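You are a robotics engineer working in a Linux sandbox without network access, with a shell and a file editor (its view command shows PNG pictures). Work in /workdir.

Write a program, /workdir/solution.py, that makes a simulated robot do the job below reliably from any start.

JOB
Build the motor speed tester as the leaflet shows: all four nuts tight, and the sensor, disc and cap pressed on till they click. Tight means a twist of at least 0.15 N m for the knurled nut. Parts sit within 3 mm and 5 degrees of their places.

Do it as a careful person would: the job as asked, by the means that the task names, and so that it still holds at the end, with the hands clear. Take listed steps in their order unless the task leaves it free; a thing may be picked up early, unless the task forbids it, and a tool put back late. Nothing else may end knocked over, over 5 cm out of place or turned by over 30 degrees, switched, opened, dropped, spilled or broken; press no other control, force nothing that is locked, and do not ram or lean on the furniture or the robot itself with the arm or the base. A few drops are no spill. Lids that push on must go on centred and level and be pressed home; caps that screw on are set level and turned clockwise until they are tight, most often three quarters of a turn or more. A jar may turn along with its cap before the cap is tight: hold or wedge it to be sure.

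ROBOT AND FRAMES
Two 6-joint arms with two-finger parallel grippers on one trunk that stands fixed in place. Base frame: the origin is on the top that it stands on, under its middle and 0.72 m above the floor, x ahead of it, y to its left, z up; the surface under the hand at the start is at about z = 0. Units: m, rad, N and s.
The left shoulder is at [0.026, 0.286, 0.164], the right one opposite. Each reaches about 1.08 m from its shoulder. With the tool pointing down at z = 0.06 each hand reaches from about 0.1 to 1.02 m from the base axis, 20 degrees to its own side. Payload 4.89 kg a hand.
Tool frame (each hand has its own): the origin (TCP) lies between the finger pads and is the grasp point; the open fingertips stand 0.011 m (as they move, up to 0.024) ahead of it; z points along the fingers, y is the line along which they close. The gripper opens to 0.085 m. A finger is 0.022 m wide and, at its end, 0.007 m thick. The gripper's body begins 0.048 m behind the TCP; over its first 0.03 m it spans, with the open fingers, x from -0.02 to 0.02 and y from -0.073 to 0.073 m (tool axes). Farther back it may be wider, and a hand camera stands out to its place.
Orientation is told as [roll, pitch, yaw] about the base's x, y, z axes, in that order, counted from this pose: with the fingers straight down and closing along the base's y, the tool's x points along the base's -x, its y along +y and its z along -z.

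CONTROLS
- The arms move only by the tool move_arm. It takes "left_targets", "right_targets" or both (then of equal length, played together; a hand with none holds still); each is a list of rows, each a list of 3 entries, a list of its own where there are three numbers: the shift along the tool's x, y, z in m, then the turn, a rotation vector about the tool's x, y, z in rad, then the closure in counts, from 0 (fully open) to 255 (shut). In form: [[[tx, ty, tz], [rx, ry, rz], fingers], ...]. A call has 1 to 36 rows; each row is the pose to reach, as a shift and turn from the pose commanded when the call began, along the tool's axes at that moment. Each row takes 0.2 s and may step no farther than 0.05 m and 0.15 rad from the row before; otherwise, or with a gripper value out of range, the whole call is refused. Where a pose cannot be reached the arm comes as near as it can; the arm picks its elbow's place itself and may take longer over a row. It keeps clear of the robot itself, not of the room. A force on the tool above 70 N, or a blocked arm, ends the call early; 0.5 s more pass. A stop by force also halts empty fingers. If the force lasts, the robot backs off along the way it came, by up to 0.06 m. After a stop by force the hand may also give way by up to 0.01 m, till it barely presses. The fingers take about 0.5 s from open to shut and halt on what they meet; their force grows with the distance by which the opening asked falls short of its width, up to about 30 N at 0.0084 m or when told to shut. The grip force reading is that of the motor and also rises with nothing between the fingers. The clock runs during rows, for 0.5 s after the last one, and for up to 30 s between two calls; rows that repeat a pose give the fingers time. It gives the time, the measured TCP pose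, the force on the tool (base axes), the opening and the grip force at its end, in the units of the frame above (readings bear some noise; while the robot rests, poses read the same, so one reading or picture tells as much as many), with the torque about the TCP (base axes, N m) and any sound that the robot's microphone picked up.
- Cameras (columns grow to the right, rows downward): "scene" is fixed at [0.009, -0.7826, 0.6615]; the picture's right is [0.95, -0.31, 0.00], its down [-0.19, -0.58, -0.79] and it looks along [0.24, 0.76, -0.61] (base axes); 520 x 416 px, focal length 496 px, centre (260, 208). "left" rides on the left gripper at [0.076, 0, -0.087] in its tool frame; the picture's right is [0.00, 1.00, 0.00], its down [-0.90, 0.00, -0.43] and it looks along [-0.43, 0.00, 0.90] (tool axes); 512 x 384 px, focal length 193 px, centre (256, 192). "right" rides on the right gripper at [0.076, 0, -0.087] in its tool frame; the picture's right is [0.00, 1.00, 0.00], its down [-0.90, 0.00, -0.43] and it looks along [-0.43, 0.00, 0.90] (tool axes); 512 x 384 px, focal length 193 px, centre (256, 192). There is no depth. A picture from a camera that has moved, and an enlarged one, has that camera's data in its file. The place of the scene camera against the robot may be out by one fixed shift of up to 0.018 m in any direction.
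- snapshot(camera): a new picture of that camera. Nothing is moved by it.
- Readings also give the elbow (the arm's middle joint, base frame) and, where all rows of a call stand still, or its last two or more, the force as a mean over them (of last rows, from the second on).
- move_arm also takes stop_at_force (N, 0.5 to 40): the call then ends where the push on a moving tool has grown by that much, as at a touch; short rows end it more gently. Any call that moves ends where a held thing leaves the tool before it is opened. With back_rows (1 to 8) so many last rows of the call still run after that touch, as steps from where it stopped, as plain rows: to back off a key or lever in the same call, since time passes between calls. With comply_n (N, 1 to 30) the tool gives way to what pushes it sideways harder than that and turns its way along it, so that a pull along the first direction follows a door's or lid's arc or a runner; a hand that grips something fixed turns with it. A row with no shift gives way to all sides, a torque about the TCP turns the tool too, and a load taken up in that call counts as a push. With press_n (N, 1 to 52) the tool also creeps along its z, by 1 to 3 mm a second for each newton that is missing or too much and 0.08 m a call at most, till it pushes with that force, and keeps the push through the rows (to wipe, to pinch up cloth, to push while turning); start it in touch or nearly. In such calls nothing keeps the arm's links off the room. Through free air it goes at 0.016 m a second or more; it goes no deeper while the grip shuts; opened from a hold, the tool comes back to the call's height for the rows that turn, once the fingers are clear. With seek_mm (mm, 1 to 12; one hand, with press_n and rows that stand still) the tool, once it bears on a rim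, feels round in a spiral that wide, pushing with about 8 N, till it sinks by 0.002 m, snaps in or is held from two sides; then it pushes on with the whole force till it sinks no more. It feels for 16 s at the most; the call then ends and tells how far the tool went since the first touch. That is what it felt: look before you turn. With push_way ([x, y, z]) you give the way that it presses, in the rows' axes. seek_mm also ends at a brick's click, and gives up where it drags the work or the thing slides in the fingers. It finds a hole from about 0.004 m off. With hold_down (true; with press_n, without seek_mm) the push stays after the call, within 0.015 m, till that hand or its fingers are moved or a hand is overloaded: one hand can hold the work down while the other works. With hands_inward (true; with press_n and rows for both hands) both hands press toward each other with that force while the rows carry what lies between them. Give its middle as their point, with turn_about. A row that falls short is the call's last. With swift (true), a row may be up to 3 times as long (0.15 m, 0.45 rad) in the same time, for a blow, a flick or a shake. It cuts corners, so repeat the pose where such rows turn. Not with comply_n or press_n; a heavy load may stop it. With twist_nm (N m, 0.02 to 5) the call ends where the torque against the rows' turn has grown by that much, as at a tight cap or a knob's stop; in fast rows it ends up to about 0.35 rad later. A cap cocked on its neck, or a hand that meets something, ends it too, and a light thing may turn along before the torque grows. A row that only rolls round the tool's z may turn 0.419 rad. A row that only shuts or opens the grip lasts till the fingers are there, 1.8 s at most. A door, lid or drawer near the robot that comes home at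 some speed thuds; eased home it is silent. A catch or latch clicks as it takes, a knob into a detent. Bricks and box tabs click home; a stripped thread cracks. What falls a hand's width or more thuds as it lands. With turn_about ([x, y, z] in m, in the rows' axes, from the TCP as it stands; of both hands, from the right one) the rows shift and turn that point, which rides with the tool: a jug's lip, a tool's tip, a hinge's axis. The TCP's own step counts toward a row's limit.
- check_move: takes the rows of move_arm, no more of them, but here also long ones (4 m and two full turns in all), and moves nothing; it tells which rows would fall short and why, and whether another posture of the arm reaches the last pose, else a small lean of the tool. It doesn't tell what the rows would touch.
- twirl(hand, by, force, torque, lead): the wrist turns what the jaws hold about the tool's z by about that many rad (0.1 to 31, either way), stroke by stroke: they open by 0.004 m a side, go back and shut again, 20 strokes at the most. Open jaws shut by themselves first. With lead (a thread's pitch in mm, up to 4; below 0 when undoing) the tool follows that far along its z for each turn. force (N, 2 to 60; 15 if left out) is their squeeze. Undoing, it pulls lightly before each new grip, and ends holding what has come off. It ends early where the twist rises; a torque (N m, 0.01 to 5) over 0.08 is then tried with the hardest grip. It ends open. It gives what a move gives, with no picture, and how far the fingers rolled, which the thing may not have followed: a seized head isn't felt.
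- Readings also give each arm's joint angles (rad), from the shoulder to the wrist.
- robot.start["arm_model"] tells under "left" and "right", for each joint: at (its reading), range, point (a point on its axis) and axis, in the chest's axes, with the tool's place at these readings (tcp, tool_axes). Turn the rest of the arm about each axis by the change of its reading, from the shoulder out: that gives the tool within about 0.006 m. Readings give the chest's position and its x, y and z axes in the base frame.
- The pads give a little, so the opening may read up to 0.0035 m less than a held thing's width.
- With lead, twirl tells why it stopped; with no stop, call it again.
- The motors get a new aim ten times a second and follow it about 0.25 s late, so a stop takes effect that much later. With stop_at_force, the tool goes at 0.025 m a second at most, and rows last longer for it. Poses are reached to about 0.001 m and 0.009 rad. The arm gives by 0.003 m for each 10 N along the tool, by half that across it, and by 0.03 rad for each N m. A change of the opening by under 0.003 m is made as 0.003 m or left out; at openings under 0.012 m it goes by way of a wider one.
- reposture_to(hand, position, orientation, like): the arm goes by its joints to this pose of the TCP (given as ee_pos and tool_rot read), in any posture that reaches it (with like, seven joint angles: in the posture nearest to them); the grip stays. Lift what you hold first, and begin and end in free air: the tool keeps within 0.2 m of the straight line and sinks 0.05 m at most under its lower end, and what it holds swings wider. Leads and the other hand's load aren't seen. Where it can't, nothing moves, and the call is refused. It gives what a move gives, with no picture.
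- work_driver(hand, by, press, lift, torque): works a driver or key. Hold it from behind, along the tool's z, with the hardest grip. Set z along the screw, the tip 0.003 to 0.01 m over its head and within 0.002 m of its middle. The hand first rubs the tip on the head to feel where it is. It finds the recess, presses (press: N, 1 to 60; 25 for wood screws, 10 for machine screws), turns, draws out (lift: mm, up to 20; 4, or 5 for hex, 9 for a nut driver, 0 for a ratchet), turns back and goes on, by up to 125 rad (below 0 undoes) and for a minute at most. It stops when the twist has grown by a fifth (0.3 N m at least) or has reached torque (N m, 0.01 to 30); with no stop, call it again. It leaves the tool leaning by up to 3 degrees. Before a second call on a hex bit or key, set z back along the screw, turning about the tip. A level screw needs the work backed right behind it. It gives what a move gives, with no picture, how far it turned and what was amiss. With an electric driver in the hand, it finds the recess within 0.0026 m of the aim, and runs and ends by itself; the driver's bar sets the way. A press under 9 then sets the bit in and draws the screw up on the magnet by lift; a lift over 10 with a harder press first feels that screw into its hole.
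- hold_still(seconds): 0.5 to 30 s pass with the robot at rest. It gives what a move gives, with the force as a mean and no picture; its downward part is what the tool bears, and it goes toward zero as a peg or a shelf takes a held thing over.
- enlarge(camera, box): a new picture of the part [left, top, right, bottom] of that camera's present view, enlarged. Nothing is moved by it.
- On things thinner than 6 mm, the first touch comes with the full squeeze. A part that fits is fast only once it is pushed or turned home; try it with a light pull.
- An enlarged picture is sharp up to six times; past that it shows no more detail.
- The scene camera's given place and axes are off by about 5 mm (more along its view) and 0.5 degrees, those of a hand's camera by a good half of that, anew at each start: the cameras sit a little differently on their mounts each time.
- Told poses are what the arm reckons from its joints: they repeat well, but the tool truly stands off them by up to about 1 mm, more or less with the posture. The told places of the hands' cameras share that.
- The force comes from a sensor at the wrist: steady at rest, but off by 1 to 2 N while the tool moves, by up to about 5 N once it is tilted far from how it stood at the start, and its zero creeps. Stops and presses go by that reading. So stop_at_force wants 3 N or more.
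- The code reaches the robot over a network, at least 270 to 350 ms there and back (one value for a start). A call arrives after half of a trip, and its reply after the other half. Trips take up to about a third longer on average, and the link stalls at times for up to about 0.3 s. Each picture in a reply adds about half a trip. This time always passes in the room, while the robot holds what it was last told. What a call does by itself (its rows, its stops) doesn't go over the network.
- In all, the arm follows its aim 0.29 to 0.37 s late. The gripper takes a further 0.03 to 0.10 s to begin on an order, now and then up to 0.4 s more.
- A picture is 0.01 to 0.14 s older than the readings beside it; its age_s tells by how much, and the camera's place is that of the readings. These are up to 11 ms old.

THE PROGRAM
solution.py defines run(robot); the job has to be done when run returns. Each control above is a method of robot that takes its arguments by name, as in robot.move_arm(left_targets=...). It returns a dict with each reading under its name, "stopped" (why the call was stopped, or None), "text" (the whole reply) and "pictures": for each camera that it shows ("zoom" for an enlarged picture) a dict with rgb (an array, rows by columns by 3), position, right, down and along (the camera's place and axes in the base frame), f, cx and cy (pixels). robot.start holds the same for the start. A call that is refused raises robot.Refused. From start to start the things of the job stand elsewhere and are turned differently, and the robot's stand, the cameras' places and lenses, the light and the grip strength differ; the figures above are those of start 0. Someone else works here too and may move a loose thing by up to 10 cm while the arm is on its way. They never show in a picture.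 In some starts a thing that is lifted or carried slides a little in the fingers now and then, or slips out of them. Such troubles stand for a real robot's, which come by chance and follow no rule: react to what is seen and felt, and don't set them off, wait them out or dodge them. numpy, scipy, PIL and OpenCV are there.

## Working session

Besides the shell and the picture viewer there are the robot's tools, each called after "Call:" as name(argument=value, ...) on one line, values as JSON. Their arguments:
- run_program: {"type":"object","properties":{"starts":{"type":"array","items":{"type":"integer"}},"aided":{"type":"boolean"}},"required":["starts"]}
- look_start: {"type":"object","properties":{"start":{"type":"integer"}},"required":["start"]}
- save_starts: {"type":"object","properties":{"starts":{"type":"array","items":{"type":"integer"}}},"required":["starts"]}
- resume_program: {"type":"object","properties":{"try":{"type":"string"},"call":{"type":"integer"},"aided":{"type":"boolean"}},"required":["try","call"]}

Start 0 reads:
time: 0.0
left_ee_pos: [0.5377, 0.1593, 0.3042]
left_tool_rot: [-0.002, 0.0, -0.002]
left_force: [0.0, 0.0, 0.0]
left_wrist_torque: [0.0, 0.0, 0.0]
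left_opening: 0.0853
left_grip_force: 0.0
left_joint angles: [0.251, 0.089, 0.0, 1.587, 1.676, 1.569, 0.248]
left_elbow: [0.0949, 0.4038, 0.5869]
right_ee_pos: [0.4902, -0.2731, 0.3035]
right_tool_rot: [0.0, 0.0, 0.0]
right_force: [0.0, 0.0, 0.0]
right_wrist_torque: [0.0, 0.0, 0.0]
right_opening: 0.0853
right_grip_force: 0.1
right_joint angles: [0.03, -0.133, 0.0, 1.805, 1.674, 1.571, 0.03]
right_elbow: [0.004, -0.415, 0.5851]
chest position: [0.0001, 0.0001, 0.1641]
chest axes: [[1.0, 0.0, 0.0], [0.0, 1.0, 0.0], [0.0, 0.0, 1.0]]
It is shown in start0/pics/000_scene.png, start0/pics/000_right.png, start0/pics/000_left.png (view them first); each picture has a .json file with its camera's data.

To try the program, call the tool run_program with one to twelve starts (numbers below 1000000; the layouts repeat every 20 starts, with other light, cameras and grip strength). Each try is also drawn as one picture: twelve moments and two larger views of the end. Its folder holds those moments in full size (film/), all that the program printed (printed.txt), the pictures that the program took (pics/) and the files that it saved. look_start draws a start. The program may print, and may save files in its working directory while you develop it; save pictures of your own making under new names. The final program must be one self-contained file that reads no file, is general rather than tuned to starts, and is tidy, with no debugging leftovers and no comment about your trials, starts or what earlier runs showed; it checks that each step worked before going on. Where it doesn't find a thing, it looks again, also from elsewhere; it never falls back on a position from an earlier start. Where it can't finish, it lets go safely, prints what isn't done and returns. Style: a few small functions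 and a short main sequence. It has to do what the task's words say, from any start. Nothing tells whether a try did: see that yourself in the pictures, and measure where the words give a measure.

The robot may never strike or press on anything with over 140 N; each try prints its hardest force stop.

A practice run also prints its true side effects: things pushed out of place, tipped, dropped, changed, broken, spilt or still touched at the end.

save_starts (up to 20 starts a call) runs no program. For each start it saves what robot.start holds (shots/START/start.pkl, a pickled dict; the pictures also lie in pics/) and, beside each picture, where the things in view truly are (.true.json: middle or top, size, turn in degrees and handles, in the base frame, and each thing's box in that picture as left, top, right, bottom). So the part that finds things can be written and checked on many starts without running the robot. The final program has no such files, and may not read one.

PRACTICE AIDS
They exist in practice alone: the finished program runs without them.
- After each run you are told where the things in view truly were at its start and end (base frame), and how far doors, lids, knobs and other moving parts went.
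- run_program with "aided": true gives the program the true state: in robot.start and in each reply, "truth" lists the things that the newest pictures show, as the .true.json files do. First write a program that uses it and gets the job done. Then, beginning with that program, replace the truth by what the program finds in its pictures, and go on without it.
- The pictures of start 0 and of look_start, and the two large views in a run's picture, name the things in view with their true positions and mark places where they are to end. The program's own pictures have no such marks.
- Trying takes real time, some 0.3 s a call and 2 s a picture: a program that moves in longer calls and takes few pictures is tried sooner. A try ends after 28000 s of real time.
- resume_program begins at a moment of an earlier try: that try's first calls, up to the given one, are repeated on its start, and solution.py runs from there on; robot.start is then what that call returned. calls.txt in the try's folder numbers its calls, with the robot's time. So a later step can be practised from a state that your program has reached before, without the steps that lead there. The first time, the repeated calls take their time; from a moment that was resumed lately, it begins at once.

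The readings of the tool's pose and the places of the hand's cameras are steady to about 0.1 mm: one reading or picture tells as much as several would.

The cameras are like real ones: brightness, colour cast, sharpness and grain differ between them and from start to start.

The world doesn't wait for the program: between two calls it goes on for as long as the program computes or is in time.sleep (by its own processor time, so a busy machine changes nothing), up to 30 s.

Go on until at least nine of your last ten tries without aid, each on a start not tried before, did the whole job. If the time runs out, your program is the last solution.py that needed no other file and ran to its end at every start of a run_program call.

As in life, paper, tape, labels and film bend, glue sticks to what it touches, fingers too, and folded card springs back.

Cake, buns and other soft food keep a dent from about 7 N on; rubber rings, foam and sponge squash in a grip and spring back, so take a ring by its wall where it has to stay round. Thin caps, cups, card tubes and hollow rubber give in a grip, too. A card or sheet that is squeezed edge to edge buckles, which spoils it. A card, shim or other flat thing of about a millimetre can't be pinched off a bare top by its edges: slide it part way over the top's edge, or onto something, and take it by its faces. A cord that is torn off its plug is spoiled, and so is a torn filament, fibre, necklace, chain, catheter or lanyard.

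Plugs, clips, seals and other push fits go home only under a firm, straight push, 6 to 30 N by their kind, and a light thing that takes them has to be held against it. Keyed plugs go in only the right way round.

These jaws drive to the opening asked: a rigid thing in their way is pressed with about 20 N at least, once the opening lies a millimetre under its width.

```bash
cd /workdir; ls -laR . | head -50; cat start0/pics/*.json; nproc; free -g; python3 -c "import cv2, scipy, numpy; print(cv2.__version__, scipy.__version__, numpy.__version__)"
```

```text
.:
total 16
drwxr-xr-x  4 agent agent 4096 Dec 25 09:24 .
drwxr-xr-x 22 root  root  4096 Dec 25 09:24 ..
drwxr-xr-x  2 agent agent 4096 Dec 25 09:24 pics
drwxr-xr-x  3 agent agent 4096 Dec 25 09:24 start0

./pics:
total 8
drwxr-xr-x 2 agent agent 4096 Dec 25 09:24 .
drwxr-xr-x 4 agent agent 4096 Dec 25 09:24 ..

./start0:
total 12
drwxr-xr-x 3 agent agent 4096 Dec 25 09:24 .
drwxr-xr-x 4 agent agent 4096 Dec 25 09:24 ..
drwxr-xr-x 2 agent agent 4096 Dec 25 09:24 pics

./start0/pics:
total 952
drwxr-xr-x 2 agent agent   4096 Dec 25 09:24 .
drwxr-xr-x 3 agent agent   4096 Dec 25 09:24 ..
-rw-r--r-- 1 agent agent    195 Jan  1  1970 000_left.json
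-rw-r--r-- 1 agent agent 338524 Jan  1  1970 000_left.png
-rw-r--r-- 1 agent agent    197 Jan  1  1970 000_right.json
-rw-r--r-- 1 agent agent 296733 Jan  1  1970 000_right.png
-rw-r--r-- 1 agent agent    198 Jan  1  1970 000_scene.json
-rw-r--r-- 1 agent agent 314678 Jan  1  1970 000_scene.png
{"position": [0.4613, 0.1596, 0.3903], "right": [0.0027, 1.0, 0.001], "down": [0.9025, -0.0028, 0.4307], "along": [0.4307, -0.0002, -0.9025], "f": 193.0, "cx": 256.0, "cy": 192.0, "age_s": 0.039}{"position": [0.4128, -0.2726, 0.3897], "right": [-0.0001, 1.0, 0.0023], "down": [0.9022, -0.0009, 0.4314], "along": [0.4314, 0.0021, -0.9022], "f": 193.0, "cx": 256.0, "cy": 192.0, "age_s": 0.023}{"position": [0.009, -0.7826, 0.6615], "right": [0.9519, -0.3064, 0.0], "down": [-0.1864, -0.5792, -0.7936], "along": [0.2432, 0.7554, -0.6084], "f": 496.0, "cx": 260.0, "cy": 208.0, "age_s": 0.055}2
               total        used        free      shared  buff/cache   available
Mem:               3           0           3           0           0           3
Swap:              0           0           0
4.12.0 1.16.1 2.3.5
```

View /workdir/start0/pics/000_scene.png

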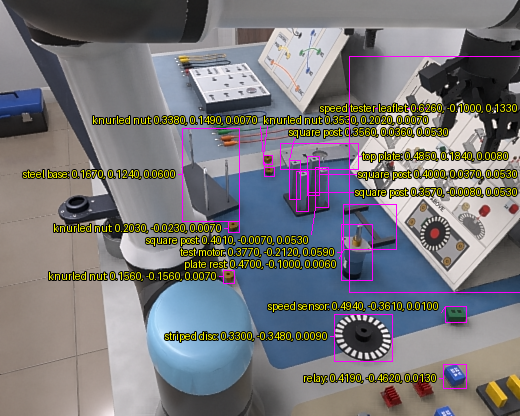

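View /workdir/start0/pics/000_right.png

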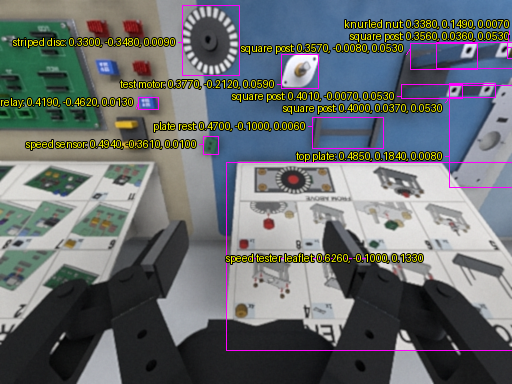

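View /workdir/start0/pics/000_left.png

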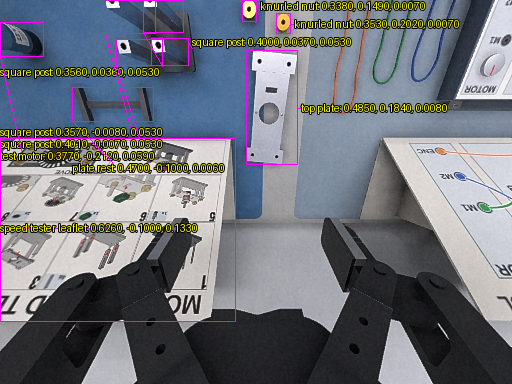

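Call:
save_starts(starts=[0,1,2,3,4,5,6,7,8,9,10,11,12,13,14,15,16,17,18,19])

```text
shots/0: start.pkl, pics/000_scene.true.json, pics/000_right.true.json, pics/000_left.true.json
shots/1: start.pkl, pics/000_scene.true.json, pics/000_right.true.json, pics/000_left.true.json
shots/2: start.pkl, pics/000_scene.true.json, pics/000_right.true.json, pics/000_left.true.json
shots/3: start.pkl, pics/000_scene.true.json, pics/000_right.true.json, pics/000_left.true.json
shots/4: start.pkl, pics/000_scene.true.json, pics/000_right.true.json, pics/000_left.true.json
shots/5: start.pkl, pics/000_scene.true.json, pics/000_right.true.json, pics/000_left.true.json
shots/6: start.pkl, pics/000_scene.true.json, pics/000_right.true.json, pics/000_left.true.json
shots/7: start.pkl, pics/000_scene.true.json, pics/000_right.true.json, pics/000_left.true.json
shots/8: start.pkl, pics/000_scene.true.json, pics/000_right.true.json, pics/000_left.true.json
shots/9: start.pkl, pics/000_scene.true.json, pics/000_right.true.json, pics/000_left.true.json
shots/10: start.pkl, pics/000_scene.true.json, pics/000_right.true.json, pics/000_left.true.json
shots/11: start.pkl, pics/000_scene.true.json, pics/000_right.true.json, pics/000_left.true.json
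shots/12: start.pkl, pics/000_scene.true.json, pics/000_right.true.json, pics/000_left.true.json
shots/13: start.pkl, pics/000_scene.true.json, pics/000_right.true.json, pics/000_left.true.json
shots/14: start.pkl, pics/000_scene.true.json, pics/000_right.true.json, pics/000_left.true.json
shots/15: start.pkl, pics/000_scene.true.json, pics/000_right.true.json, pics/000_left.true.json
shots/16: start.pkl, pics/000_scene.true.json, pics/000_right.true.json, pics/000_left.true.json
shots/17: start.pkl, pics/000_scene.true.json, pics/000_right.true.json, pics/000_left.true.json
shots/18: start.pkl, pics/000_scene.true.json, pics/000_right.true.json, pics/000_left.true.json
shots/19: start.pkl, pics/000_scene.true.json, pics/000_right.true.json, pics/000_left.true.json
```

Call:
look_start(start=1)

```text
time: 0.0
left_ee_pos: [0.3945, 0.5213, 0.2873]
left_tool_rot: [0.0, 0.0, 0.0]
left_force: [0.0, 0.0, 0.0]
left_wrist_torque: [0.0, 0.0, 0.0]
left_opening: 0.085
left_grip_force: 0.0
left_joint angles: [-0.688, -0.407, 0.0, 2.042, 1.634, 1.571, -0.688]
left_elbow: [-0.066, 0.3082, 0.554]
right_ee_pos: [0.4744, 0.0123, 0.3221]
right_tool_rot: [0.0, -0.002, 0.0]
right_force: [0.0, 0.0, 0.0]
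right_wrist_torque: [0.0, 0.0, 0.0]
right_opening: 0.085
right_grip_force: 0.1
right_joint angles: [0.581, 0.218, 0.0, 1.391, 1.611, 1.571, 0.581]
right_elbow: [0.1329, -0.3641, 0.5789]
chest position: [0.0, 0.0001, 0.1641]
chest axes: [[1.0, 0.0, 0.0], [0.0, 1.0, 0.0], [0.0, 0.0, 1.0]]
pictures: runs/002_start1/pics/000_scene.png, runs/002_start1/pics/000_right.png, runs/002_start1/pics/000_left.png
```

```bash
cd /workdir; ls shots/0 shots/0/pics; cat shots/0/pics/*.true.json; python3 -c "
import pickle
d=pickle.load(open('shots/0/start.pkl','rb'))
for k,v in d.items():
    if k=='pictures':
        for c,p in v.items(): print(c,{a:(b.shape if hasattr(b,'shape') else b) for a,b in p.items()})
    else: print(k,':',v)
"
```

```text
shots/0:
pics
start.pkl

shots/0/pics:
000_left.json
000_left.png
000_left.true.json
000_right.json
000_right.png
000_right.true.json
000_scene.json
000_scene.png
000_scene.true.json
{"time_s": 0.0, "things": [{"name": "steel base", "centre": [0.167, 0.124, 0.06], "size": [0.2, 0.084, 0.12], "yaw": 106.0, "tilt": 0, "foot_top_z": [0.0, 0.12]}, {"name": "square post", "centre": [0.356, 0.036, 0.053], "size": [0.015, 0.015, 0.09], "yaw": -89.0, "tilt": 0, "foot_top_z": [0.008, 0.098], "box": [143, 0, 183, 32]}, {"name": "square post", "centre": [0.4, 0.037, 0.053], "size": [0.015, 0.015, 0.09], "yaw": -89.0, "tilt": 0, "foot_top_z": [0.008, 0.098], "box": [151, 38, 188, 65]}, {"name": "square post", "centre": [0.357, -0.008, 0.053], "size": [0.015, 0.015, 0.09], "yaw": -89.0, "tilt": 0, "foot_top_z": [0.008, 0.098], "box": [105, 0, 155, 33]}, {"name": "square post", "centre": [0.401, -0.007, 0.053], "size": [0.015, 0.015, 0.09], "yaw": -89.0, "tilt": 0, "foot_top_z": [0.008, 0.098], "box": [116, 39, 162, 65]}, {"name": "top plate", "centre":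 [0.485, 0.184, 0.008], "size": [0.188, 0.074, 0.015], "yaw": -5.0, "tilt": 0, "foot_top_z": [0.0, 0.015], "box": [246, 50, 297, 164]}, {"name": "test motor", "centre": [0.377, -0.212, 0.059], "size": [0.04, 0.058, 0.118], "yaw": 37.0, "tilt": 0, "foot_top_z": [0.0, 0.118], "box": [0, 22, 43, 56]}, {"name": "speed sensor", "centre": [0.494, -0.361, 0.01], "size": [0.022, 0.028, 0.02], "yaw": -110.0, "tilt": 0, "foot_top_z": [0.0, 0.02]}, {"name": "striped disc", "centre": [0.33, -0.348, 0.009], "size": [0.092, 0.092, 0.018], "yaw": -29.0, "tilt": 0, "foot_top_z": [0.0, 0.018]}, {"name": "knurled nut", "centre": [0.353, 0.202, 0.007], "size": [0.022, 0.022, 0.014], "yaw": 56.0, "tilt": 0, "foot_top_z": [0.0, 0.014], "box": [276, 13, 290, 33]}, {"name": "knurled nut", "centre": [0.156, -0.156, 0.007], "size": [0.022, 0.022, 0.014], "yaw": 149.0, "tilt": 0, "foot_top_z": [0.0, 0.014]}, {"name": "knurled nut", "centre": [0.203, -0.023, 0.007], "size": [0.022, 0.022, 0.014], "yaw": -130.0, "tilt": 0, "foot_top_z": [0.0, 0.014]}, {"name": "knurled nut", "centre": [0.338, 0.149, 0.007], "size": [0.022, 0.022, 0.014], "yaw": 88.0, "tilt": 0, "foot_top_z": [0.0, 0.014], "box": [242, 0, 256, 21]}, {"name": "speed tester leaflet", "centre": [0.626, -0.1, 0.133], "size": [0.42, 0.193, 0.265], "yaw": -90.0, "tilt": 0, "foot_top_z": [0.0, 0.265], "box": [0, 138, 235, 321]}, {"name": "plate rest", "centre": [0.47, -0.1, 0.006], "size": [0.122, 0.056, 0.012], "yaw": -90.0, "tilt": 0, "foot_top_z": [0.0, 0.012], "box": [72, 87, 153, 121]}, {"name": "relay", "centre": [0.419, -0.462, 0.013], "size": [0.024, 0.019, 0.025], "yaw": -90.0, "tilt": 0, "foot_top_z": [0.0, 0.025]}]}{"time_s": 0.0, "things": [{"name": "steel base", "centre": [0.167, 0.124, 0.06], "size": [0.2, 0.084, 0.12], "yaw":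 106.0, "tilt": 0, "foot_top_z": [0.0, 0.12]}, {"name": "square post", "centre": [0.356, 0.036, 0.053], "size": [0.015, 0.015, 0.09], "yaw": -89.0, "tilt": 0, "foot_top_z": [0.008, 0.098], "box": [436, 42, 512, 68]}, {"name": "square post", "centre": [0.4, 0.037, 0.053], "size": [0.015, 0.015, 0.09], "yaw": -89.0, "tilt": 0, "foot_top_z": [0.008, 0.098], "box": [449, 83, 495, 97]}, {"name": "square post", "centre": [0.357, -0.008, 0.053], "size": [0.015, 0.015, 0.09], "yaw": -89.0, "tilt": 0, "foot_top_z": [0.008, 0.098], "box": [410, 43, 477, 69]}, {"name": "square post", "centre": [0.401, -0.007, 0.053], "size": [0.015, 0.015, 0.09], "yaw": -89.0, "tilt": 0, "foot_top_z": [0.008, 0.098], "box": [401, 84, 462, 98]}, {"name": "top plate", "centre": [0.485, 0.184, 0.008], "size": [0.188, 0.074, 0.015], "yaw": -5.0, "tilt": 0, "foot_top_z": [0.0, 0.015], "box": [449, 85, 512, 187]}, {"name": "test motor", "centre": [0.377, -0.212, 0.059], "size": [0.04, 0.058, 0.118], "yaw": 37.0, "tilt": 0, "foot_top_z": [0.0, 0.118], "box": [281, 54, 318, 88]}, {"name": "speed sensor", "centre": [0.494, -0.361, 0.01], "size": [0.022, 0.028, 0.02], "yaw": -110.0, "tilt": 0, "foot_top_z": [0.0, 0.02], "box": [203, 136, 218, 154]}, {"name": "striped disc", "centre": [0.33, -0.348, 0.009], "size": [0.092, 0.092, 0.018], "yaw": -29.0, "tilt": 0, "foot_top_z": [0.0, 0.018], "box": [182, 5, 239, 75]}, {"name": "knurled nut", "centre": [0.353, 0.202, 0.007], "size": [0.022, 0.022, 0.014], "yaw": 56.0, "tilt": 0, "foot_top_z": [0.0, 0.014]}, {"name": "knurled nut", "centre": [0.156, -0.156, 0.007], "size": [0.022, 0.022, 0.014], "yaw": 149.0, "tilt": 0, "foot_top_z": [0.0, 0.014]}, {"name": "knurled nut", "centre": [0.203, -0.023, 0.007], "size": [0.022, 0.022, 0.014], "yaw": -130.0, "tilt": 0, "foot_top_z":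 [0.0, 0.014]}, {"name": "knurled nut", "centre": [0.338, 0.149, 0.007], "size": [0.022, 0.022, 0.014], "yaw": 88.0, "tilt": 0, "foot_top_z": [0.0, 0.014], "box": [507, 47, 512, 58]}, {"name": "speed tester leaflet", "centre": [0.626, -0.1, 0.133], "size": [0.42, 0.193, 0.265], "yaw": -90.0, "tilt": 0, "foot_top_z": [0.0, 0.265], "box": [226, 162, 512, 350]}, {"name": "plate rest", "centre": [0.47, -0.1, 0.006], "size": [0.122, 0.056, 0.012], "yaw": -90.0, "tilt": 0, "foot_top_z": [0.0, 0.012], "box": [312, 117, 383, 148]}, {"name": "relay", "centre": [0.419, -0.462, 0.013], "size": [0.024, 0.019, 0.025], "yaw": -90.0, "tilt": 0, "foot_top_z": [0.0, 0.025], "box": [138, 97, 158, 109]}]}{"time_s": 0.0, "things": [{"name": "steel base", "centre": [0.167, 0.124, 0.06], "size": [0.2, 0.084, 0.12], "yaw": 106.0, "tilt": 0, "foot_top_z": [0.0, 0.12], "box": [182, 128, 239, 221]}, {"name": "square post", "centre": [0.356, 0.036, 0.053], "size": [0.015, 0.015, 0.09], "yaw": -89.0, "tilt": 0, "foot_top_z": [0.008, 0.098], "box": [289, 160, 300, 199]}, {"name": "square post", "centre": [0.4, 0.037, 0.053], "size": [0.015, 0.015, 0.09], "yaw": -89.0, "tilt": 0, "foot_top_z": [0.008, 0.098], "box": [307, 156, 319, 195]}, {"name": "square post", "centre": [0.357, -0.008, 0.053], "size": [0.015, 0.015, 0.09], "yaw": -89.0, "tilt": 0, "foot_top_z": [0.008, 0.098], "box": [296, 171, 308, 211]}, {"name": "square post", "centre": [0.401, -0.007, 0.053], "size": [0.015, 0.015, 0.09], "yaw": -89.0, "tilt": 0, "foot_top_z": [0.008, 0.098], "box": [315, 167, 328, 207]}, {"name": "top plate", "centre": [0.485, 0.184, 0.008], "size": [0.188, 0.074, 0.015], "yaw": -5.0, "tilt": 0, "foot_top_z": [0.0, 0.015], "box": [280, 143, 358, 169]}, {"name": "test motor", "centre": [0.377, -0.212, 0.059], "size":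 [0.04, 0.058, 0.118], "yaw": 37.0, "tilt": 0, "foot_top_z": [0.0, 0.118], "box": [341, 224, 372, 280]}, {"name": "speed sensor", "centre": [0.494, -0.361, 0.01], "size": [0.022, 0.028, 0.02], "yaw": -110.0, "tilt": 0, "foot_top_z": [0.0, 0.02], "box": [445, 306, 466, 322]}, {"name": "striped disc", "centre": [0.33, -0.348, 0.009], "size": [0.092, 0.092, 0.018], "yaw": -29.0, "tilt": 0, "foot_top_z": [0.0, 0.018], "box": [334, 314, 392, 361]}, {"name": "knurled nut", "centre": [0.353, 0.202, 0.007], "size": [0.022, 0.022, 0.014], "yaw": 56.0, "tilt": 0, "foot_top_z": [0.0, 0.014], "box": [263, 155, 272, 164]}, {"name": "knurled nut", "centre": [0.156, -0.156, 0.007], "size": [0.022, 0.022, 0.014], "yaw": 149.0, "tilt": 0, "foot_top_z": [0.0, 0.014], "box": [223, 270, 234, 283]}, {"name": "knurled nut", "centre": [0.203, -0.023, 0.007], "size": [0.022, 0.022, 0.014], "yaw": -130.0, "tilt": 0, "foot_top_z": [0.0, 0.014], "box": [228, 221, 239, 232]}, {"name": "knurled nut", "centre": [0.338, 0.149, 0.007], "size": [0.022, 0.022, 0.014], "yaw": 88.0, "tilt": 0, "foot_top_z": [0.0, 0.014], "box": [264, 167, 274, 176]}, {"name": "speed tester leaflet", "centre": [0.626, -0.1, 0.133], "size": [0.42, 0.193, 0.265], "yaw": -90.0, "tilt": 0, "foot_top_z": [0.0, 0.265], "box": [349, 56, 520, 292]}, {"name": "plate rest", "centre": [0.47, -0.1, 0.006], "size": [0.122, 0.056, 0.012], "yaw": -90.0, "tilt": 0, "foot_top_z": [0.0, 0.012], "box": [343, 204, 396, 249]}, {"name": "relay", "centre": [0.419, -0.462, 0.013], "size": [0.024, 0.019, 0.025], "yaw": -90.0, "tilt": 0, "foot_top_z": [0.0, 0.025], "box": [443, 364, 466, 388]}]}stopped : None
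text : time: 0.0
left_ee_pos: [0.5377, 0.1593, 0.3042]
left_tool_rot: [-0.002, 0.0, -0.002]
left_force: [0.0, 0.0, 0.0]
left_wrist_torque: [0.0, 0.0, 0.0]
left_opening: 0.0853
left_grip_force: 0.0
left_joint angles: [0.251, 0.089, 0.0, 1.587, 1.676, 1.569, 0.248]
left_elbow: [0.0949, 0.4038, 0.5869]
right_ee_pos: [0.4902, -0.2731, 0.3035]
right_tool_rot: [0.0, 0.0, 0.0]
right_force: [0.0, 0.0, 0.0]
right_wrist_torque: [0.0, 0.0, 0.0]
right_opening: 0.0853
right_grip_force: 0.1
right_joint angles: [0.03, -0.133, 0.0, 1.805, 1.674, 1.571, 0.03]
right_elbow: [0.004, -0.415, 0.5851]
chest position: [0.0001, 0.0001, 0.1641]
chest axes: [[1.0, 0.0, 0.0], [0.0, 1.0, 0.0], [0.0, 0.0, 1.0]]
time : 0.0
left_ee_pos : [0.5377, 0.1593, 0.3042]
left_tool_rot : [-0.002, 0.0, -0.002]
left_force : [0.0, 0.0, 0.0]
left_wrist_torque : [0.0, 0.0, 0.0]
left_opening : 0.0853
left_grip_force : 0.0
left_joint angles : [0.251, 0.089, 0.0, 1.587, 1.676, 1.569, 0.248]
left_elbow : [0.0949, 0.4038, 0.5869]
right_ee_pos : [0.4902, -0.2731, 0.3035]
right_tool_rot : [0.0, 0.0, 0.0]
right_force : [0.0, 0.0, 0.0]
right_wrist_torque : [0.0, 0.0, 0.0]
right_opening : 0.0853
right_grip_force : 0.1
right_joint angles : [0.03, -0.133, 0.0, 1.805, 1.674, 1.571, 0.03]
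right_elbow : [0.004, -0.415, 0.5851]
chest position : [0.0001, 0.0001, 0.1641]
chest axes : [[1.0, 0.0, 0.0], [0.0, 1.0, 0.0], [0.0, 0.0, 1.0]]
scene {'position': (3,), 'right': (3,), 'down': (3,), 'along': (3,), 'f': 496.0, 'cx': 260.0, 'cy': 208.0, 'age_s': 0.055, 'rgb': (416, 520, 3)}
right {'position': (3,), 'right': (3,), 'down': (3,), 'along': (3,), 'f': 193.0, 'cx': 256.0, 'cy': 192.0, 'age_s': 0.023, 'rgb': (384, 512, 3)}
left {'position': (3,), 'right': (3,), 'down': (3,), 'along': (3,), 'f': 193.0, 'cx': 256.0, 'cy': 192.0, 'age_s': 0.039, 'rgb': (384, 512, 3)}
arm_model : {'left': {'at': [0.25063, 0.08849, 0.0, 1.58738, 1.67621, 1.56975, 0.24801], 'range': [[-2.96706, 2.96706], [-1.65806, 1.95477], [0.0, 0.0], [0.03491, 2.86234], [-1.15192, 4.76475], [-2.96706, 2.96706], [-3.05433, 3.05433]], 'point': [[0.06, 0.42, 0.0], [0.0258, 0.2863, 0.0], [0.0258, 0.2863, 0.0], [0.0947, 0.4039, 0.4234], [0.4723, 0.3072, 0.3822], [0.4408, 0.1842, 0.3822], [0.5377, 0.1593, 0.2823]], 'axis': [[0.0, 0.0, -1.0], [0.248, 0.9688, 0.0], [0.0, 0.0, 0.0], [0.248, 0.9688, 0.0], [-0.248, -0.9688, 0.0], [0.9688, -0.248, 0.0003], [0.0, 0.0011, 1.0]], 'slides': [False, False, False, False, False, False, False], 'tcp': [0.5377, 0.1591, 0.1402], 'tool_axes': [[-1.0, 0.0026, 0.0], [0.0026, 1.0, -0.0011], [0.0, -0.0011, -1.0]]}, 'right': {'at': [0.02967, -0.13195, 0.0, 1.8045, 1.67325, 1.57027, 0.02967], 'range': [[-2.96706, 2.96706], [-1.65806, 1.95477], [0.0, 0.0], [0.03491, 2.86234], [-1.15192, 4.76475], [-2.96706, 2.96706], [-3.05433, 3.05433]], 'point': [[0.06, -0.42, 0.0], [0.0559, -0.2821, 0.0], [0.0559, -0.2821, 0.0], [0.0039, -0.4147, 0.4213], [0.3937, -0.4031, 0.3815], [0.3899, -0.2761, 0.3815], [0.49, -0.2731, 0.2816]], 'axis': [[0.0, 0.0, 1.0], [-0.0297, 0.9996, 0.0], [0.0, 0.0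, 0.0], [-0.0297, 0.9996, 0.0], [0.0297, -0.9996, 0.0], [-0.9996, -0.0297, -0.0008], [0.0007, 0.0006, -1.0]], 'slides': [False, False, False, False, False, False, False], 'tcp': [0.4901, -0.273, 0.1396], 'tool_axes': [[-1.0, -0.0001, -0.0007], [-0.0001, 1.0, 0.0006], [0.0007, 0.0006, -1.0]]}}
```

View /workdir/runs/002_start1/pics/000_scene.png

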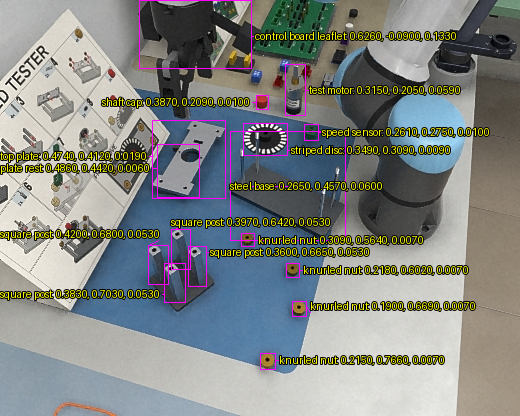

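```bash
cd /workdir; cat > tab.py <<'E'
import json,pickle,glob
for s in range(20):
    d=pickle.load(open(f'shots/{s}/start.pkl','rb'))
    t=json.load(open(f'shots/{s}/pics/000_scene.true.json'))['things']
    p=d['pictures']['scene']
    print('==',s,'L',d['left_ee_pos'],'R',d['right_ee_pos'],'scene',p['position'],p['along'],p['f'],p['rgb'].shape, d['pictures']['left']['f'],d['pictures']['right']['f'], d['chest position'])
    for x in t:
        print('   ',x['name'],x['centre'],x['size'],x['yaw'],x['tilt'],x['foot_top_z'], {k:v for k,v in x.items() if k not in('name','centre','size','yaw','tilt','foot_top_z','box')} or '')
E
python3 tab.py | head -190
```

```text
== 0 L [0.5377, 0.1593, 0.3042] R [0.4902, -0.2731, 0.3035] scene [ 0.009  -0.7826  0.6615] [ 0.2432  0.7554 -0.6084] 496.0 (416, 520, 3) 193.0 193.0 [0.0001, 0.0001, 0.1641]
    steel base [0.167, 0.124, 0.06] [0.2, 0.084, 0.12] 106.0 0 [0.0, 0.12] 
    square post [0.356, 0.036, 0.053] [0.015, 0.015, 0.09] -89.0 0 [0.008, 0.098] 
    square post [0.4, 0.037, 0.053] [0.015, 0.015, 0.09] -89.0 0 [0.008, 0.098] 
    square post [0.357, -0.008, 0.053] [0.015, 0.015, 0.09] -89.0 0 [0.008, 0.098] 
    square post [0.401, -0.007, 0.053] [0.015, 0.015, 0.09] -89.0 0 [0.008, 0.098] 
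    top plate [0.485, 0.184, 0.008] [0.188, 0.074, 0.015] -5.0 0 [0.0, 0.015] 
    test motor [0.377, -0.212, 0.059] [0.04, 0.058, 0.118] 37.0 0 [0.0, 0.118] 
    speed sensor [0.494, -0.361, 0.01] [0.022, 0.028, 0.02] -110.0 0 [0.0, 0.02] 
    striped disc [0.33, -0.348, 0.009] [0.092, 0.092, 0.018] -29.0 0 [0.0, 0.018] 
    knurled nut [0.353, 0.202, 0.007] [0.022, 0.022, 0.014] 56.0 0 [0.0, 0.014] 
    knurled nut [0.156, -0.156, 0.007] [0.022, 0.022, 0.014] 149.0 0 [0.0, 0.014] 
    knurled nut [0.203, -0.023, 0.007] [0.022, 0.022, 0.014] -130.0 0 [0.0, 0.014] 
    knurled nut [0.338, 0.149, 0.007] [0.022, 0.022, 0.014] 88.0 0 [0.0, 0.014] 
    speed tester leaflet [0.626, -0.1, 0.133] [0.42, 0.193, 0.265] -90.0 0 [0.0, 0.265] 
    plate rest [0.47, -0.1, 0.006] [0.122, 0.056, 0.012] -90.0 0 [0.0, 0.012] 
    relay [0.419, -0.462, 0.013] [0.024, 0.019, 0.025] -90.0 0 [0.0, 0.025] 
== 1 L [0.3945, 0.5213, 0.2873] R [0.4744, 0.0123, 0.3221] scene [0.1412 1.0406 0.7708] [ 0.1727 -0.583  -0.7939] 510.9 (416, 520, 3) 193.0 193.0 [0.0, 0.0001, 0.1641]
    steel base [0.265, 0.457, 0.06] [0.2, 0.084, 0.12] -16.0 0 [0.0, 0.12] 
    square post [0.383, 0.703, 0.053] [0.015, 0.015, 0.09] -121.0 0 [0.008, 0.098] 
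    square post [0.42, 0.68, 0.053] [0.015, 0.015, 0.09] -121.0 0 [0.008, 0.098] 
    square post [0.36, 0.665, 0.053] [0.015, 0.015, 0.09] -121.0 0 [0.008, 0.098] 
    square post [0.397, 0.642, 0.053] [0.015, 0.015, 0.09] -121.0 0 [0.008, 0.098] 
    top plate [0.474, 0.412, 0.019] [0.188, 0.074, 0.015] 87.0 0 [0.012, 0.027] 
    test motor [0.315, 0.205, 0.059] [0.04, 0.058, 0.118] -12.0 0 [0.0, 0.118] 
    speed sensor [0.261, 0.275, 0.01] [0.022, 0.028, 0.02] 178.0 0 [0.0, 0.02] 
    striped disc [0.349, 0.309, 0.009] [0.092, 0.092, 0.018] -91.0 0 [0.0, 0.018] 
    shaft cap [0.387, 0.209, 0.01] [0.026, 0.026, 0.019] -166.0 0 [0.0, 0.019] 
    knurled nut [0.19, 0.669, 0.007] [0.022, 0.022, 0.014] -8.0 0 [0.0, 0.014] 
    knurled nut [0.215, 0.766, 0.007] [0.022, 0.022, 0.014] 110.0 0 [0.0, 0.014] 
    knurled nut [0.218, 0.602, 0.007] [0.022, 0.022, 0.014] 34.0 0 [0.0, 0.014] 
    knurled nut [0.309, 0.564, 0.007] [0.022, 0.022, 0.014] -15.0 0 [0.0, 0.014] 
    control board leaflet [0.626, -0.09, 0.133] [0.42, 0.193, 0.265] -90.0 0 [0.0, 0.265] 
    plate rest [0.486, 0.442, 0.006] [0.122, 0.056, 0.012] -82.0 0 [0.0, 0.012] 
== 2 L [0.4747, 0.0203, 0.3003] R [0.5596, -0.5173, 0.2492] scene [0.0787 0.6506 0.6209] [ 0.2967 -0.7273 -0.6188] 571.5 (416, 520, 3) 193.0 193.0 [0.0001, -0.0001, 0.164]
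    steel base [0.252, -0.086, 0.06] [0.2, 0.084, 0.12] 129.0 0 [0.0, 0.12] 
    square post [0.358, 0.12, 0.053] [0.015, 0.015, 0.09] -53.0 0 [0.008, 0.098] 
    square post [0.393, 0.146, 0.053] [0.015, 0.015, 0.09] -53.0 0 [0.008, 0.098] 
    square post [0.384, 0.085, 0.053] [0.015, 0.015, 0.09] -53.0 0 [0.008, 0.098] 
    square post [0.42, 0.111, 0.053] [0.015, 0.015, 0.09] -53.0 0 [0.008, 0.098] 
    top plate [0.47, -0.1, 0.02] [0.188, 0.074, 0.015] -90.0 0 [0.012, 0.027] 
    test motor [0.438, -0.333, 0.059] [0.04, 0.058, 0.118] 170.0 0 [0.0, 0.118] 
    speed sensor [0.31, -0.23, 0.01] [0.022, 0.028, 0.02] -101.0 0 [0.0, 0.02] 
    striped disc [0.288, -0.357, 0.009] [0.092, 0.092, 0.018] 4.0 0 [0.0, 0.018] 
    shaft cap [0.439, -0.402, 0.01] [0.026, 0.026, 0.019] -180.0 0 [0.0, 0.019] 
    knurled nut [0.209, 0.09, 0.007] [0.022, 0.022, 0.014] 63.0 0 [0.0, 0.014] 
    knurled nut [0.403, -0.064, 0.007] [0.022, 0.022, 0.014] -166.0 0 [0.0, 0.014] 
    knurled nut [0.498, 0.055, 0.007] [0.022, 0.022, 0.014] -26.0 0 [0.0, 0.014] 
    knurled nut [0.286, 0.25, 0.007] [0.022, 0.022, 0.014] -65.0 0 [0.0, 0.014] 
    fuse [0.491, -0.508, 0.016] [0.029, 0.009, 0.028] -90.0 0 [0.002, 0.03] 
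    control board leaflet [0.626, -0.69, 0.133] [0.42, 0.193, 0.265] -90.0 0 [0.0, 0.265] 
== 3 L [0.4695, -0.071, 0.2624] R [0.3658, -0.5543, 0.3457] scene [ 0.1058 -0.4031  1.0042] [ 0.2535  0.1681 -0.9526] 571.5 (416, 520, 3) 193.0 193.0 [-0.0001, -0.0, 0.164]
    steel base [0.219, -0.085, 0.06] [0.2, 0.084, 0.12] -77.0 0 [0.0, 0.12] 
    square post [0.373, -0.02, 0.053] [0.015, 0.015, 0.09] -72.0 0 [0.008, 0.098] 
    square post [0.414, -0.006, 0.053] [0.015, 0.015, 0.09] -72.0 0 [0.008, 0.098] 
    square post [0.386, -0.061, 0.053] [0.015, 0.015, 0.09] -72.0 0 [0.008, 0.098] 
    square post [0.428, -0.048, 0.053] [0.015, 0.015, 0.09] -72.0 0 [0.008, 0.098] 
    top plate [0.479, -0.197, 0.02] [0.188, 0.074, 0.015] -90.0 0 [0.012, 0.027] 
    test motor [0.363, -0.485, 0.059] [0.04, 0.058, 0.118] -174.0 0 [0.0, 0.118] 
    speed sensor [0.223, -0.48, 0.01] [0.022, 0.028, 0.02] 178.0 0 [0.0, 0.02] 
    striped disc [0.36, -0.352, 0.009] [0.092, 0.092, 0.018] 49.0 0 [0.0, 0.018] 
    shaft cap [0.491, -0.426, 0.01] [0.026, 0.026, 0.019] 139.0 0 [0.0, 0.019] 
    knurled nut [0.351, -0.191, 0.007] [0.022, 0.022, 0.014] -63.0 0 [0.0, 0.014] 
    knurled nut [0.294, -0.234, 0.007] [0.022, 0.022, 0.014] -11.0 0 [0.0, 0.014] 
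    knurled nut [0.272, 0.093, 0.007] [0.022, 0.022, 0.014] -161.0 0 [0.0, 0.014] 
    knurled nut [0.463, 0.098, 0.007] [0.022, 0.022, 0.014] 17.0 0 [0.0, 0.014] 
    peg board [0.4, -0.034, 0.013] [0.08, 0.08, 0.026] -72.0 0 [0.0, 0.026] 
    plate rest [0.479, -0.197, 0.006] [0.122, 0.056, 0.012] -90.0 0 [0.0, 0.012] 
== 4 L [0.5579, -0.0618, 0.3107] R [0.469, -0.5499, 0.3015] scene [-0.0409  0.0912  1.0257] [ 0.3124 -0.3603 -0.879 ] 467.1 (416, 520, 3) 193.0 193.0 [-0.0, 0.0002, 0.1639]
    steel base [0.175, -0.154, 0.06] [0.2, 0.084, 0.12] 174.0 0 [0.0, 0.12] 
    square post [0.362, 0.118, 0.053] [0.015, 0.015, 0.09] -74.0 0 [0.008, 0.098] 
    square post [0.405, 0.129, 0.053] [0.015, 0.015, 0.09] -74.0 0 [0.008, 0.098] 
    square post [0.374, 0.075, 0.053] [0.015, 0.015, 0.09] -74.0 0 [0.008, 0.098] 
    square post [0.416, 0.087, 0.053] [0.015, 0.015, 0.09] -74.0 0 [0.008, 0.098] 
    top plate [0.415, -0.117, 0.02] [0.188, 0.074, 0.015] -88.0 0 [0.012, 0.027] 
    test motor [0.473, -0.379, 0.059] [0.04, 0.058, 0.118] -74.0 0 [0.0, 0.118] 
    speed sensor [0.445, -0.281, 0.01] [0.022, 0.028, 0.02] -73.0 0 [0.0, 0.02] 
    striped disc [0.236, -0.306, 0.009] [0.092, 0.092, 0.018] -180.0 0 [0.0, 0.018] 
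    shaft cap [0.127, -0.308, 0.01] [0.026, 0.026, 0.019] -24.0 0 [0.0, 0.019] 
    knurled nut [0.223, 0.018, 0.007] [0.022, 0.022, 0.014] 27.0 0 [0.0, 0.014] 
    knurled nut [0.277, 0.069, 0.007] [0.022, 0.022, 0.014] -136.0 0 [0.0, 0.014] 
    knurled nut [0.23, 0.104, 0.007] [0.022, 0.022, 0.014] 176.0 0 [0.0, 0.014] 
    speed tester leaflet [0.586, -0.112, 0.133] [0.42, 0.193, 0.265] -90.0 0 [0.0, 0.265] 
    control board leaflet [0.576, -0.69, 0.133] [0.42, 0.193, 0.265] -90.0 0 [0.0, 0.265] 
    fuse [0.441, -0.508, 0.016] [0.029, 0.009, 0.028] -90.0 0 [0.002, 0.03] 
== 5 L [0.2078, 0.9116, 0.3231] R [0.3881, 0.0099, 0.3599] scene [0.0327 1.324  0.4871] [ 0.244  -0.9079 -0.3408] 571.5 (416, 520, 3) 193.0 193.0 [0.0, 0.0001, 0.1639]
    steel base [0.331, 0.467, 0.06] [0.2, 0.084, 0.12] -96.0 0 [0.0, 0.12] 
    square post [0.373, 0.762, 0.053] [0.015, 0.015, 0.09] -108.0 0 [0.008, 0.098] 
    square post [0.415, 0.748, 0.053] [0.015, 0.015, 0.09] -108.0 0 [0.008, 0.098] 
    square post [0.36, 0.72, 0.053] [0.015, 0.015, 0.09] -108.0 0 [0.008, 0.098] 
    square post [0.402, 0.706, 0.053] [0.015, 0.015, 0.09] -108.0 0 [0.008, 0.098] 
    top plate [0.461, 0.528, 0.019] [0.188, 0.074, 0.015] 90.0 0 [0.012, 0.027] 
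    test motor [0.477, 0.275, 0.059] [0.04, 0.058, 0.118] -148.0 0 [0.0, 0.118] 
    speed sensor [0.172, 0.385, 0.01] [0.022, 0.028, 0.02] 153.0 0 [0.0, 0.02] 
    striped disc [0.368, 0.253, 0.009] [0.092, 0.092, 0.018] 84.0 0 [0.0, 0.018] 
    shaft cap [0.19, 0.316, 0.01] [0.026, 0.026, 0.019] -67.0 0 [0.0, 0.019] 
    knurled nut [0.173, 0.584, 0.007] [0.022, 0.022, 0.014] -107.0 0 [0.0, 0.014] 
    knurled nut [0.451, 0.648, 0.007] [0.022, 0.022, 0.014] -157.0 0 [0.0, 0.014] 
    knurled nut [0.297, 0.632, 0.007] [0.022, 0.022, 0.014] 56.0 0 [0.0, 0.014] 
    knurled nut [0.245, 0.601, 0.007] [0.022, 0.022, 0.014] 38.0 0 [0.0, 0.014] 
    orange banana plug [0.279, 0.905, 0.006] [0.011, 0.011, 0.05] -90.0 90 [0.0, 0.011] 
    orange banana plug [0.279, 0.935, 0.006] [0.011, 0.011, 0.05] -90.0 90 [0.0, 0.011] 
== 6 L [0.2069, 0.9221, 0.3767] R [0.388, 0.0204, 0.366] scene [-0.1689  1.278   0.5043] [ 0.4316 -0.8011 -0.4148] 501.8 (416, 520, 3) 193.0 193.0 [0.0, 0.0001, 0.164]
    steel base [0.296, 0.517, 0.06] [0.2, 0.084, 0.12] -84.0 0 [0.0, 0.12] 
    square post [0.38, 0.755, 0.053] [0.015, 0.015, 0.09] -97.0 0 [0.008, 0.098] 
    square post [0.423, 0.749, 0.053] [0.015, 0.015, 0.09] -97.0 0 [0.008, 0.098] 
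    square post [0.374, 0.712, 0.053] [0.015, 0.015, 0.09] -97.0 0 [0.008, 0.098] 
    square post [0.418, 0.706, 0.053] [0.015, 0.015, 0.09] -97.0 0 [0.008, 0.098] 
    top plate [0.142, 0.728, 0.008] [0.188, 0.074, 0.015] 102.0 0 [0.0, 0.015] 
    test motor [0.379, 0.325, 0.059] [0.04, 0.058, 0.118] 82.0 0 [0.0, 0.118] 
    speed sensor [0.168, 0.311, 0.01] [0.022, 0.028, 0.02] 68.0 0 [0.0, 0.02] 
    striped disc [0.27, 0.312, 0.009] [0.092, 0.092, 0.018] -89.0 0 [0.0, 0.018] 
    shaft cap [0.199, 0.415, 0.01] [0.026, 0.026, 0.019] 96.0 0 [0.0, 0.019] 
    knurled nut [0.311, 0.847, 0.007] [0.022, 0.022, 0.014] -35.0 0 [0.0, 0.014] 
    knurled nut [0.369, 0.837, 0.007] [0.022, 0.022, 0.014] -90.0 0 [0.0, 0.014] 
    knurled nut [0.421, 0.642, 0.007] [0.022, 0.022, 0.014] -138.0 0 [0.0, 0.014] 
    knurled nut [0.321, 0.708, 0.007] [0.022, 0.022, 0.014] 135.0 0 [0.0, 0.014] 
    control board leaflet [0.576, -0.04, 0.133] [0.42, 0.193, 0.265] -90.0 0 [0.0, 0.265] 
    fuse [0.405, 0.142, 0.016] [0.029, 0.009, 0.028] -90.0 0 [0.002, 0.03] 
== 7 L [0.5548, 0.0831, 0.3269] R [0.5479, -0.3879, 0.2959] scene [0.0435 0.0285 1.0481] [ 0.2868 -0.1808 -0.9408] 443.4 (416, 520, 3) 193.0 193.0 [-0.0001, -0.0, 0.1638]
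    steel base [0.362, -0.123, 0.06] [0.2, 0.084, 0.12] -92.0 0 [0.0, 0.12] 
    square post [0.336, 0.13, 0.053] [0.015, 0.015, 0.09] -125.0 0 [0.008, 0.098] 
    square post [0.373, 0.105, 0.053] [0.015, 0.015, 0.09] -125.0 0 [0.008, 0.098] 
    square post [0.311, 0.093, 0.053] [0.015, 0.015, 0.09] -125.0 0 [0.008, 0.098] 
    square post [0.348, 0.068, 0.053] [0.015, 0.015, 0.09] -125.0 0 [0.008, 0.098] 
    top plate [0.249, -0.072, 0.008] [0.188, 0.074, 0.015] 89.0 0 [0.0, 0.015] 
    test motor [0.594, -0.378, 0.059] [0.04, 0.058, 0.118] -80.0 0 [0.0, 0.118] 
    speed sensor [0.475, -0.204, 0.01] [0.022, 0.028, 0.02] -121.0 0 [0.0, 0.02] 
    striped disc [0.348, -0.334, 0.009] [0.092, 0.092, 0.018] -97.0 0 [0.0, 0.018] 
    shaft cap [0.203, -0.237, 0.01] [0.026, 0.026, 0.019] 92.0 0 [0.0, 0.019] 
    knurled nut [0.21, 0.067, 0.007] [0.022, 0.022, 0.014] 176.0 0 [0.0, 0.014] 
    knurled nut [0.473, 0.026, 0.007] [0.022, 0.022, 0.014] 37.0 0 [0.0, 0.014] 
    knurled nut [0.514, 0.17, 0.007] [0.022, 0.022, 0.014] -8.0 0 [0.0, 0.014] 
    knurled nut [0.207, 0.143, 0.007] [0.022, 0.022, 0.014] -110.0 0 [0.0, 0.014] 
    fuse [0.491, -0.508, 0.016] [0.029, 0.009, 0.028] -90.0 0 [0.002, 0.03] 
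    speed tester leaflet [0.619, -0.096, 0.133] [0.42, 0.193, 0.265] -89.0 0 [0.0, 0.265] 
== 8 L [0.5589, -0.0469, 0.3171] R [0.5225, -0.5729, 0.3161] scene [0.0579 0.004  1.0225] [ 0.3288 -0.1655 -0.9298] 399.9 (416, 520, 3) 193.0 193.0 [-0.0001, 0.0001, 0.1639]
    steel base [0.376, -0.126, 0.06] [0.2, 0.084, 0.12] -88.0 0 [0.0, 0.12] 
    square post [0.308, 0.11, 0.053] [0.015, 0.015, 0.09] -83.0 0 [0.008, 0.098] 
    square post [0.351, 0.115, 0.053] [0.015, 0.015, 0.09] -83.0 0 [0.008, 0.098] 
    square post [0.313, 0.066, 0.053] [0.015, 0.015, 0.09] -83.0 0 [0.008, 0.098] 
    square post [0.356, 0.071, 0.053] [0.015, 0.015, 0.09] -83.0 0 [0.008, 0.098] 
    top plate [0.194, -0.105, 0.008] [0.188, 0.074, 0.015] 57.0 0 [0.0, 0.015] 
    test motor [0.402, -0.321, 0.059] [0.04, 0.058, 0.118] -174.0 0 [0.0, 0.118] 
    speed sensor [0.487, -0.218, 0.01] [0.022, 0.028, 0.02] -172.0 0 [0.0, 0.02] 
    striped disc [0.221, -0.338, 0.009] [0.092, 0.092, 0.018] 44.0 0 [0.0, 0.018] 
    shaft cap [0.381, -0.388, 0.01] [0.026, 0.026, 0.019] -141.0 0 [0.0, 0.019] 
    knurled nut [0.414, 0.14, 0.007] [0.022, 0.022, 0.014] -161.0 0 [0.0, 0.014] 
    knurled nut [0.49, 0.146, 0.007] [0.022, 0.022, 0.014] -82.0 0 [0.0, 0.014] 
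    knurled nut [0.321, 0.018, 0.007] [0.022, 0.022, 0.014] -94.0 0 [0.0, 0.014] 
    knurled nut [0.171, 0.038, 0.007] [0.022, 0.022, 0.014] -109.0 0 [0.0, 0.014] 
    speed tester leaflet [0.626, -0.086, 0.133] [0.42, 0.193, 0.265] -89.0 0 [0.0, 0.265] 
    control board leaflet [0.626, -0.69, 0.133] [0.42, 0.193, 0.265] -90.0 0 [0.0, 0.265] 
== 9 L [0.4654, 0.0941, 0.3924] R [0.5268, -0.4266, 0.297] scene [0.0662 0.0903 1.0937] [ 0.2007 -0.2771 -0.9397] 442.5 (416, 520, 3) 193.0 193.0 [-0.0001, 0.0002, 0.1639]
    steel base [0.351, -0.13, 0.06] [0.2, 0.084, 0.12] -74.0 0 [0.0, 0.12] 
    square post [0.396, 0.112, 0.053] [0.015, 0.015, 0.09] -58.0 0 [0.008, 0.098] 
    square post [0.434, 0.135, 0.053] [0.015, 0.015, 0.09] -58.0 0 [0.008, 0.098] 
    square post [0.42, 0.075, 0.053] [0.015, 0.015, 0.09] -58.0 0 [0.008, 0.098] 
    square post [0.457, 0.098, 0.053] [0.015, 0.015, 0.09] -58.0 0 [0.008, 0.098] 
    top plate [0.418, 0.248, 0.008] [0.188, 0.074, 0.015] 172.0 0 [0.0, 0.015] 
    test motor [0.522, -0.387, 0.059] [0.04, 0.058, 0.118] -129.0 0 [0.0, 0.118] 
    speed sensor [0.437, -0.293, 0.01] [0.022, 0.028, 0.02] 171.0 0 [0.0, 0.02] 
    striped disc [0.267, -0.381, 0.009] [0.092, 0.092, 0.018] 169.0 0 [0.0, 0.018] 
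    shaft cap [0.166, -0.276, 0.01] [0.026, 0.026, 0.019] 20.0 0 [0.0, 0.019] 
    knurled nut [0.224, -0.01, 0.007] [0.022, 0.022, 0.014] -174.0 0 [0.0, 0.014] 
    knurled nut [0.332, 0.076, 0.007] [0.022, 0.022, 0.014] 119.0 0 [0.0, 0.014] 
    knurled nut [0.476, 0.192, 0.007] [0.022, 0.022, 0.014] 65.0 0 [0.0, 0.014] 
    knurled nut [0.226, -0.165, 0.007] [0.022, 0.022, 0.014] 91.0 0 [0.0, 0.014] 
    fuse [0.491, -0.508, 0.016] [0.029, 0.009, 0.028] -90.0 0 [0.002, 0.03] 
    fuse [0.455, -0.508, 0.016] [0.029, 0.009, 0.028] -90.0 0 [0.002, 0.03] 
== 10 L [0.2593, 0.3978, 0.2723] R [0.4678, 0.0823, 0.337] scene [-0.0697  1.0717  0.8067] [ 0.2783 -0.5996 -0.7504] 455.7 (416, 520, 3) 193.0 193.0 [0.0001, -0.0001, 0.1639]
    steel base [0.316, 0.502, 0.06] [0.2, 0.084, 0.12] 51.0 0 [0.0, 0.12] 
    square post [0.352, 0.698, 0.053] [0.015, 0.015, 0.09] -100.0 0 [0.008, 0.098] 
    square post [0.395, 0.69, 0.053] [0.015, 0.015, 0.09] -100.0 0 [0.008, 0.098] 
    square post [0.344, 0.655, 0.053] [0.015, 0.015, 0.09] -100.0 0 [0.008, 0.098] 
    square post [0.387, 0.647, 0.053] [0.015, 0.015, 0.09] -100.0 0 [0.008, 0.098] 
    top plate [0.471, 0.444, 0.02] [0.188, 0.074, 0.015] -91.0 0 [0.012, 0.027] 
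    test motor [0.234, 0.337, 0.059] [0.04, 0.058, 0.118] 102.0 0 [0.0, 0.118] 
    speed sensor [0.33, 0.205, 0.01] [0.022, 0.028, 0.02] 88.0 0 [0.0, 0.02] 
    striped disc [0.436, 0.257, 0.009] [0.092, 0.092, 0.018] -15.0 0 [0.0, 0.018] 
    knurled nut [0.22, 0.709, 0.007] [0.022, 0.022, 0.014] -135.0 0 [0.0, 0.014] 
    knurled nut [0.493, 0.673, 0.007] [0.022, 0.022, 0.014] -6.0 0 [0.0, 0.014] 
    knurled nut [0.227, 0.817, 0.007] [0.022, 0.022, 0.014] 132.0 0 [0.0, 0.014] 
    knurled nut [0.17, 0.515, 0.007] [0.022, 0.022, 0.014] 180.0 0 [0.0, 0.014] 
    fuse [0.455, 0.092, 0.016] [0.029, 0.009, 0.028] -90.0 0 [0.002, 0.03] 
    fuse [0.491, 0.092, 0.016] [0.029, 0.009, 0.028] -90.0 0 [0.002, 0.03] 
    relay [0.419, 0.138, 0.013] [0.024, 0.019, 0.025] -90.0 0 [0.0, 0.025] 
== 11 L [0.5601, 0.0353, 0.2822] R [0.465, -0.4226, 0.2644] scene [0.047  0.6854 0.5382] [ 0.366  -0.7978 -0.4791] 525.8 (416, 520, 3) 193.0 193.0 [0.0, 0.0001, 0.1641]
    steel base [0.19, -0.117, 0.06] [0.2, 0.084, 0.12] -2.0 0 [0.0, 0.12] 
    square post [0.413, 0.107, 0.053] [0.015, 0.015, 0.09] -90.0 0 [0.008, 0.098] 
```

```bash
cd /workdir; cat > mont.py <<'E'
import pickle,numpy as np,cv2
for k in range(0,20,4):
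    rows=[]
    ims=[]
    for s in range(k,k+4):
        d=pickle.load(open(f'shots/{s}/start.pkl','rb'))
        im=d['pictures']['scene']['rgb'][:,:,::-1].copy()
        im=cv2.resize(im,(780,624),interpolation=cv2.INTER_CUBIC)
        cv2.putText(im,str(s),(5,30),0,1,(0,255,255),2)
        ims.append(im)
    cv2.imwrite(f'pics/m{k}.png',np.vstack([np.hstack(ims[:2]),np.hstack(ims[2:])]))
E
python3 mont.py
```

```text
(no output)
```

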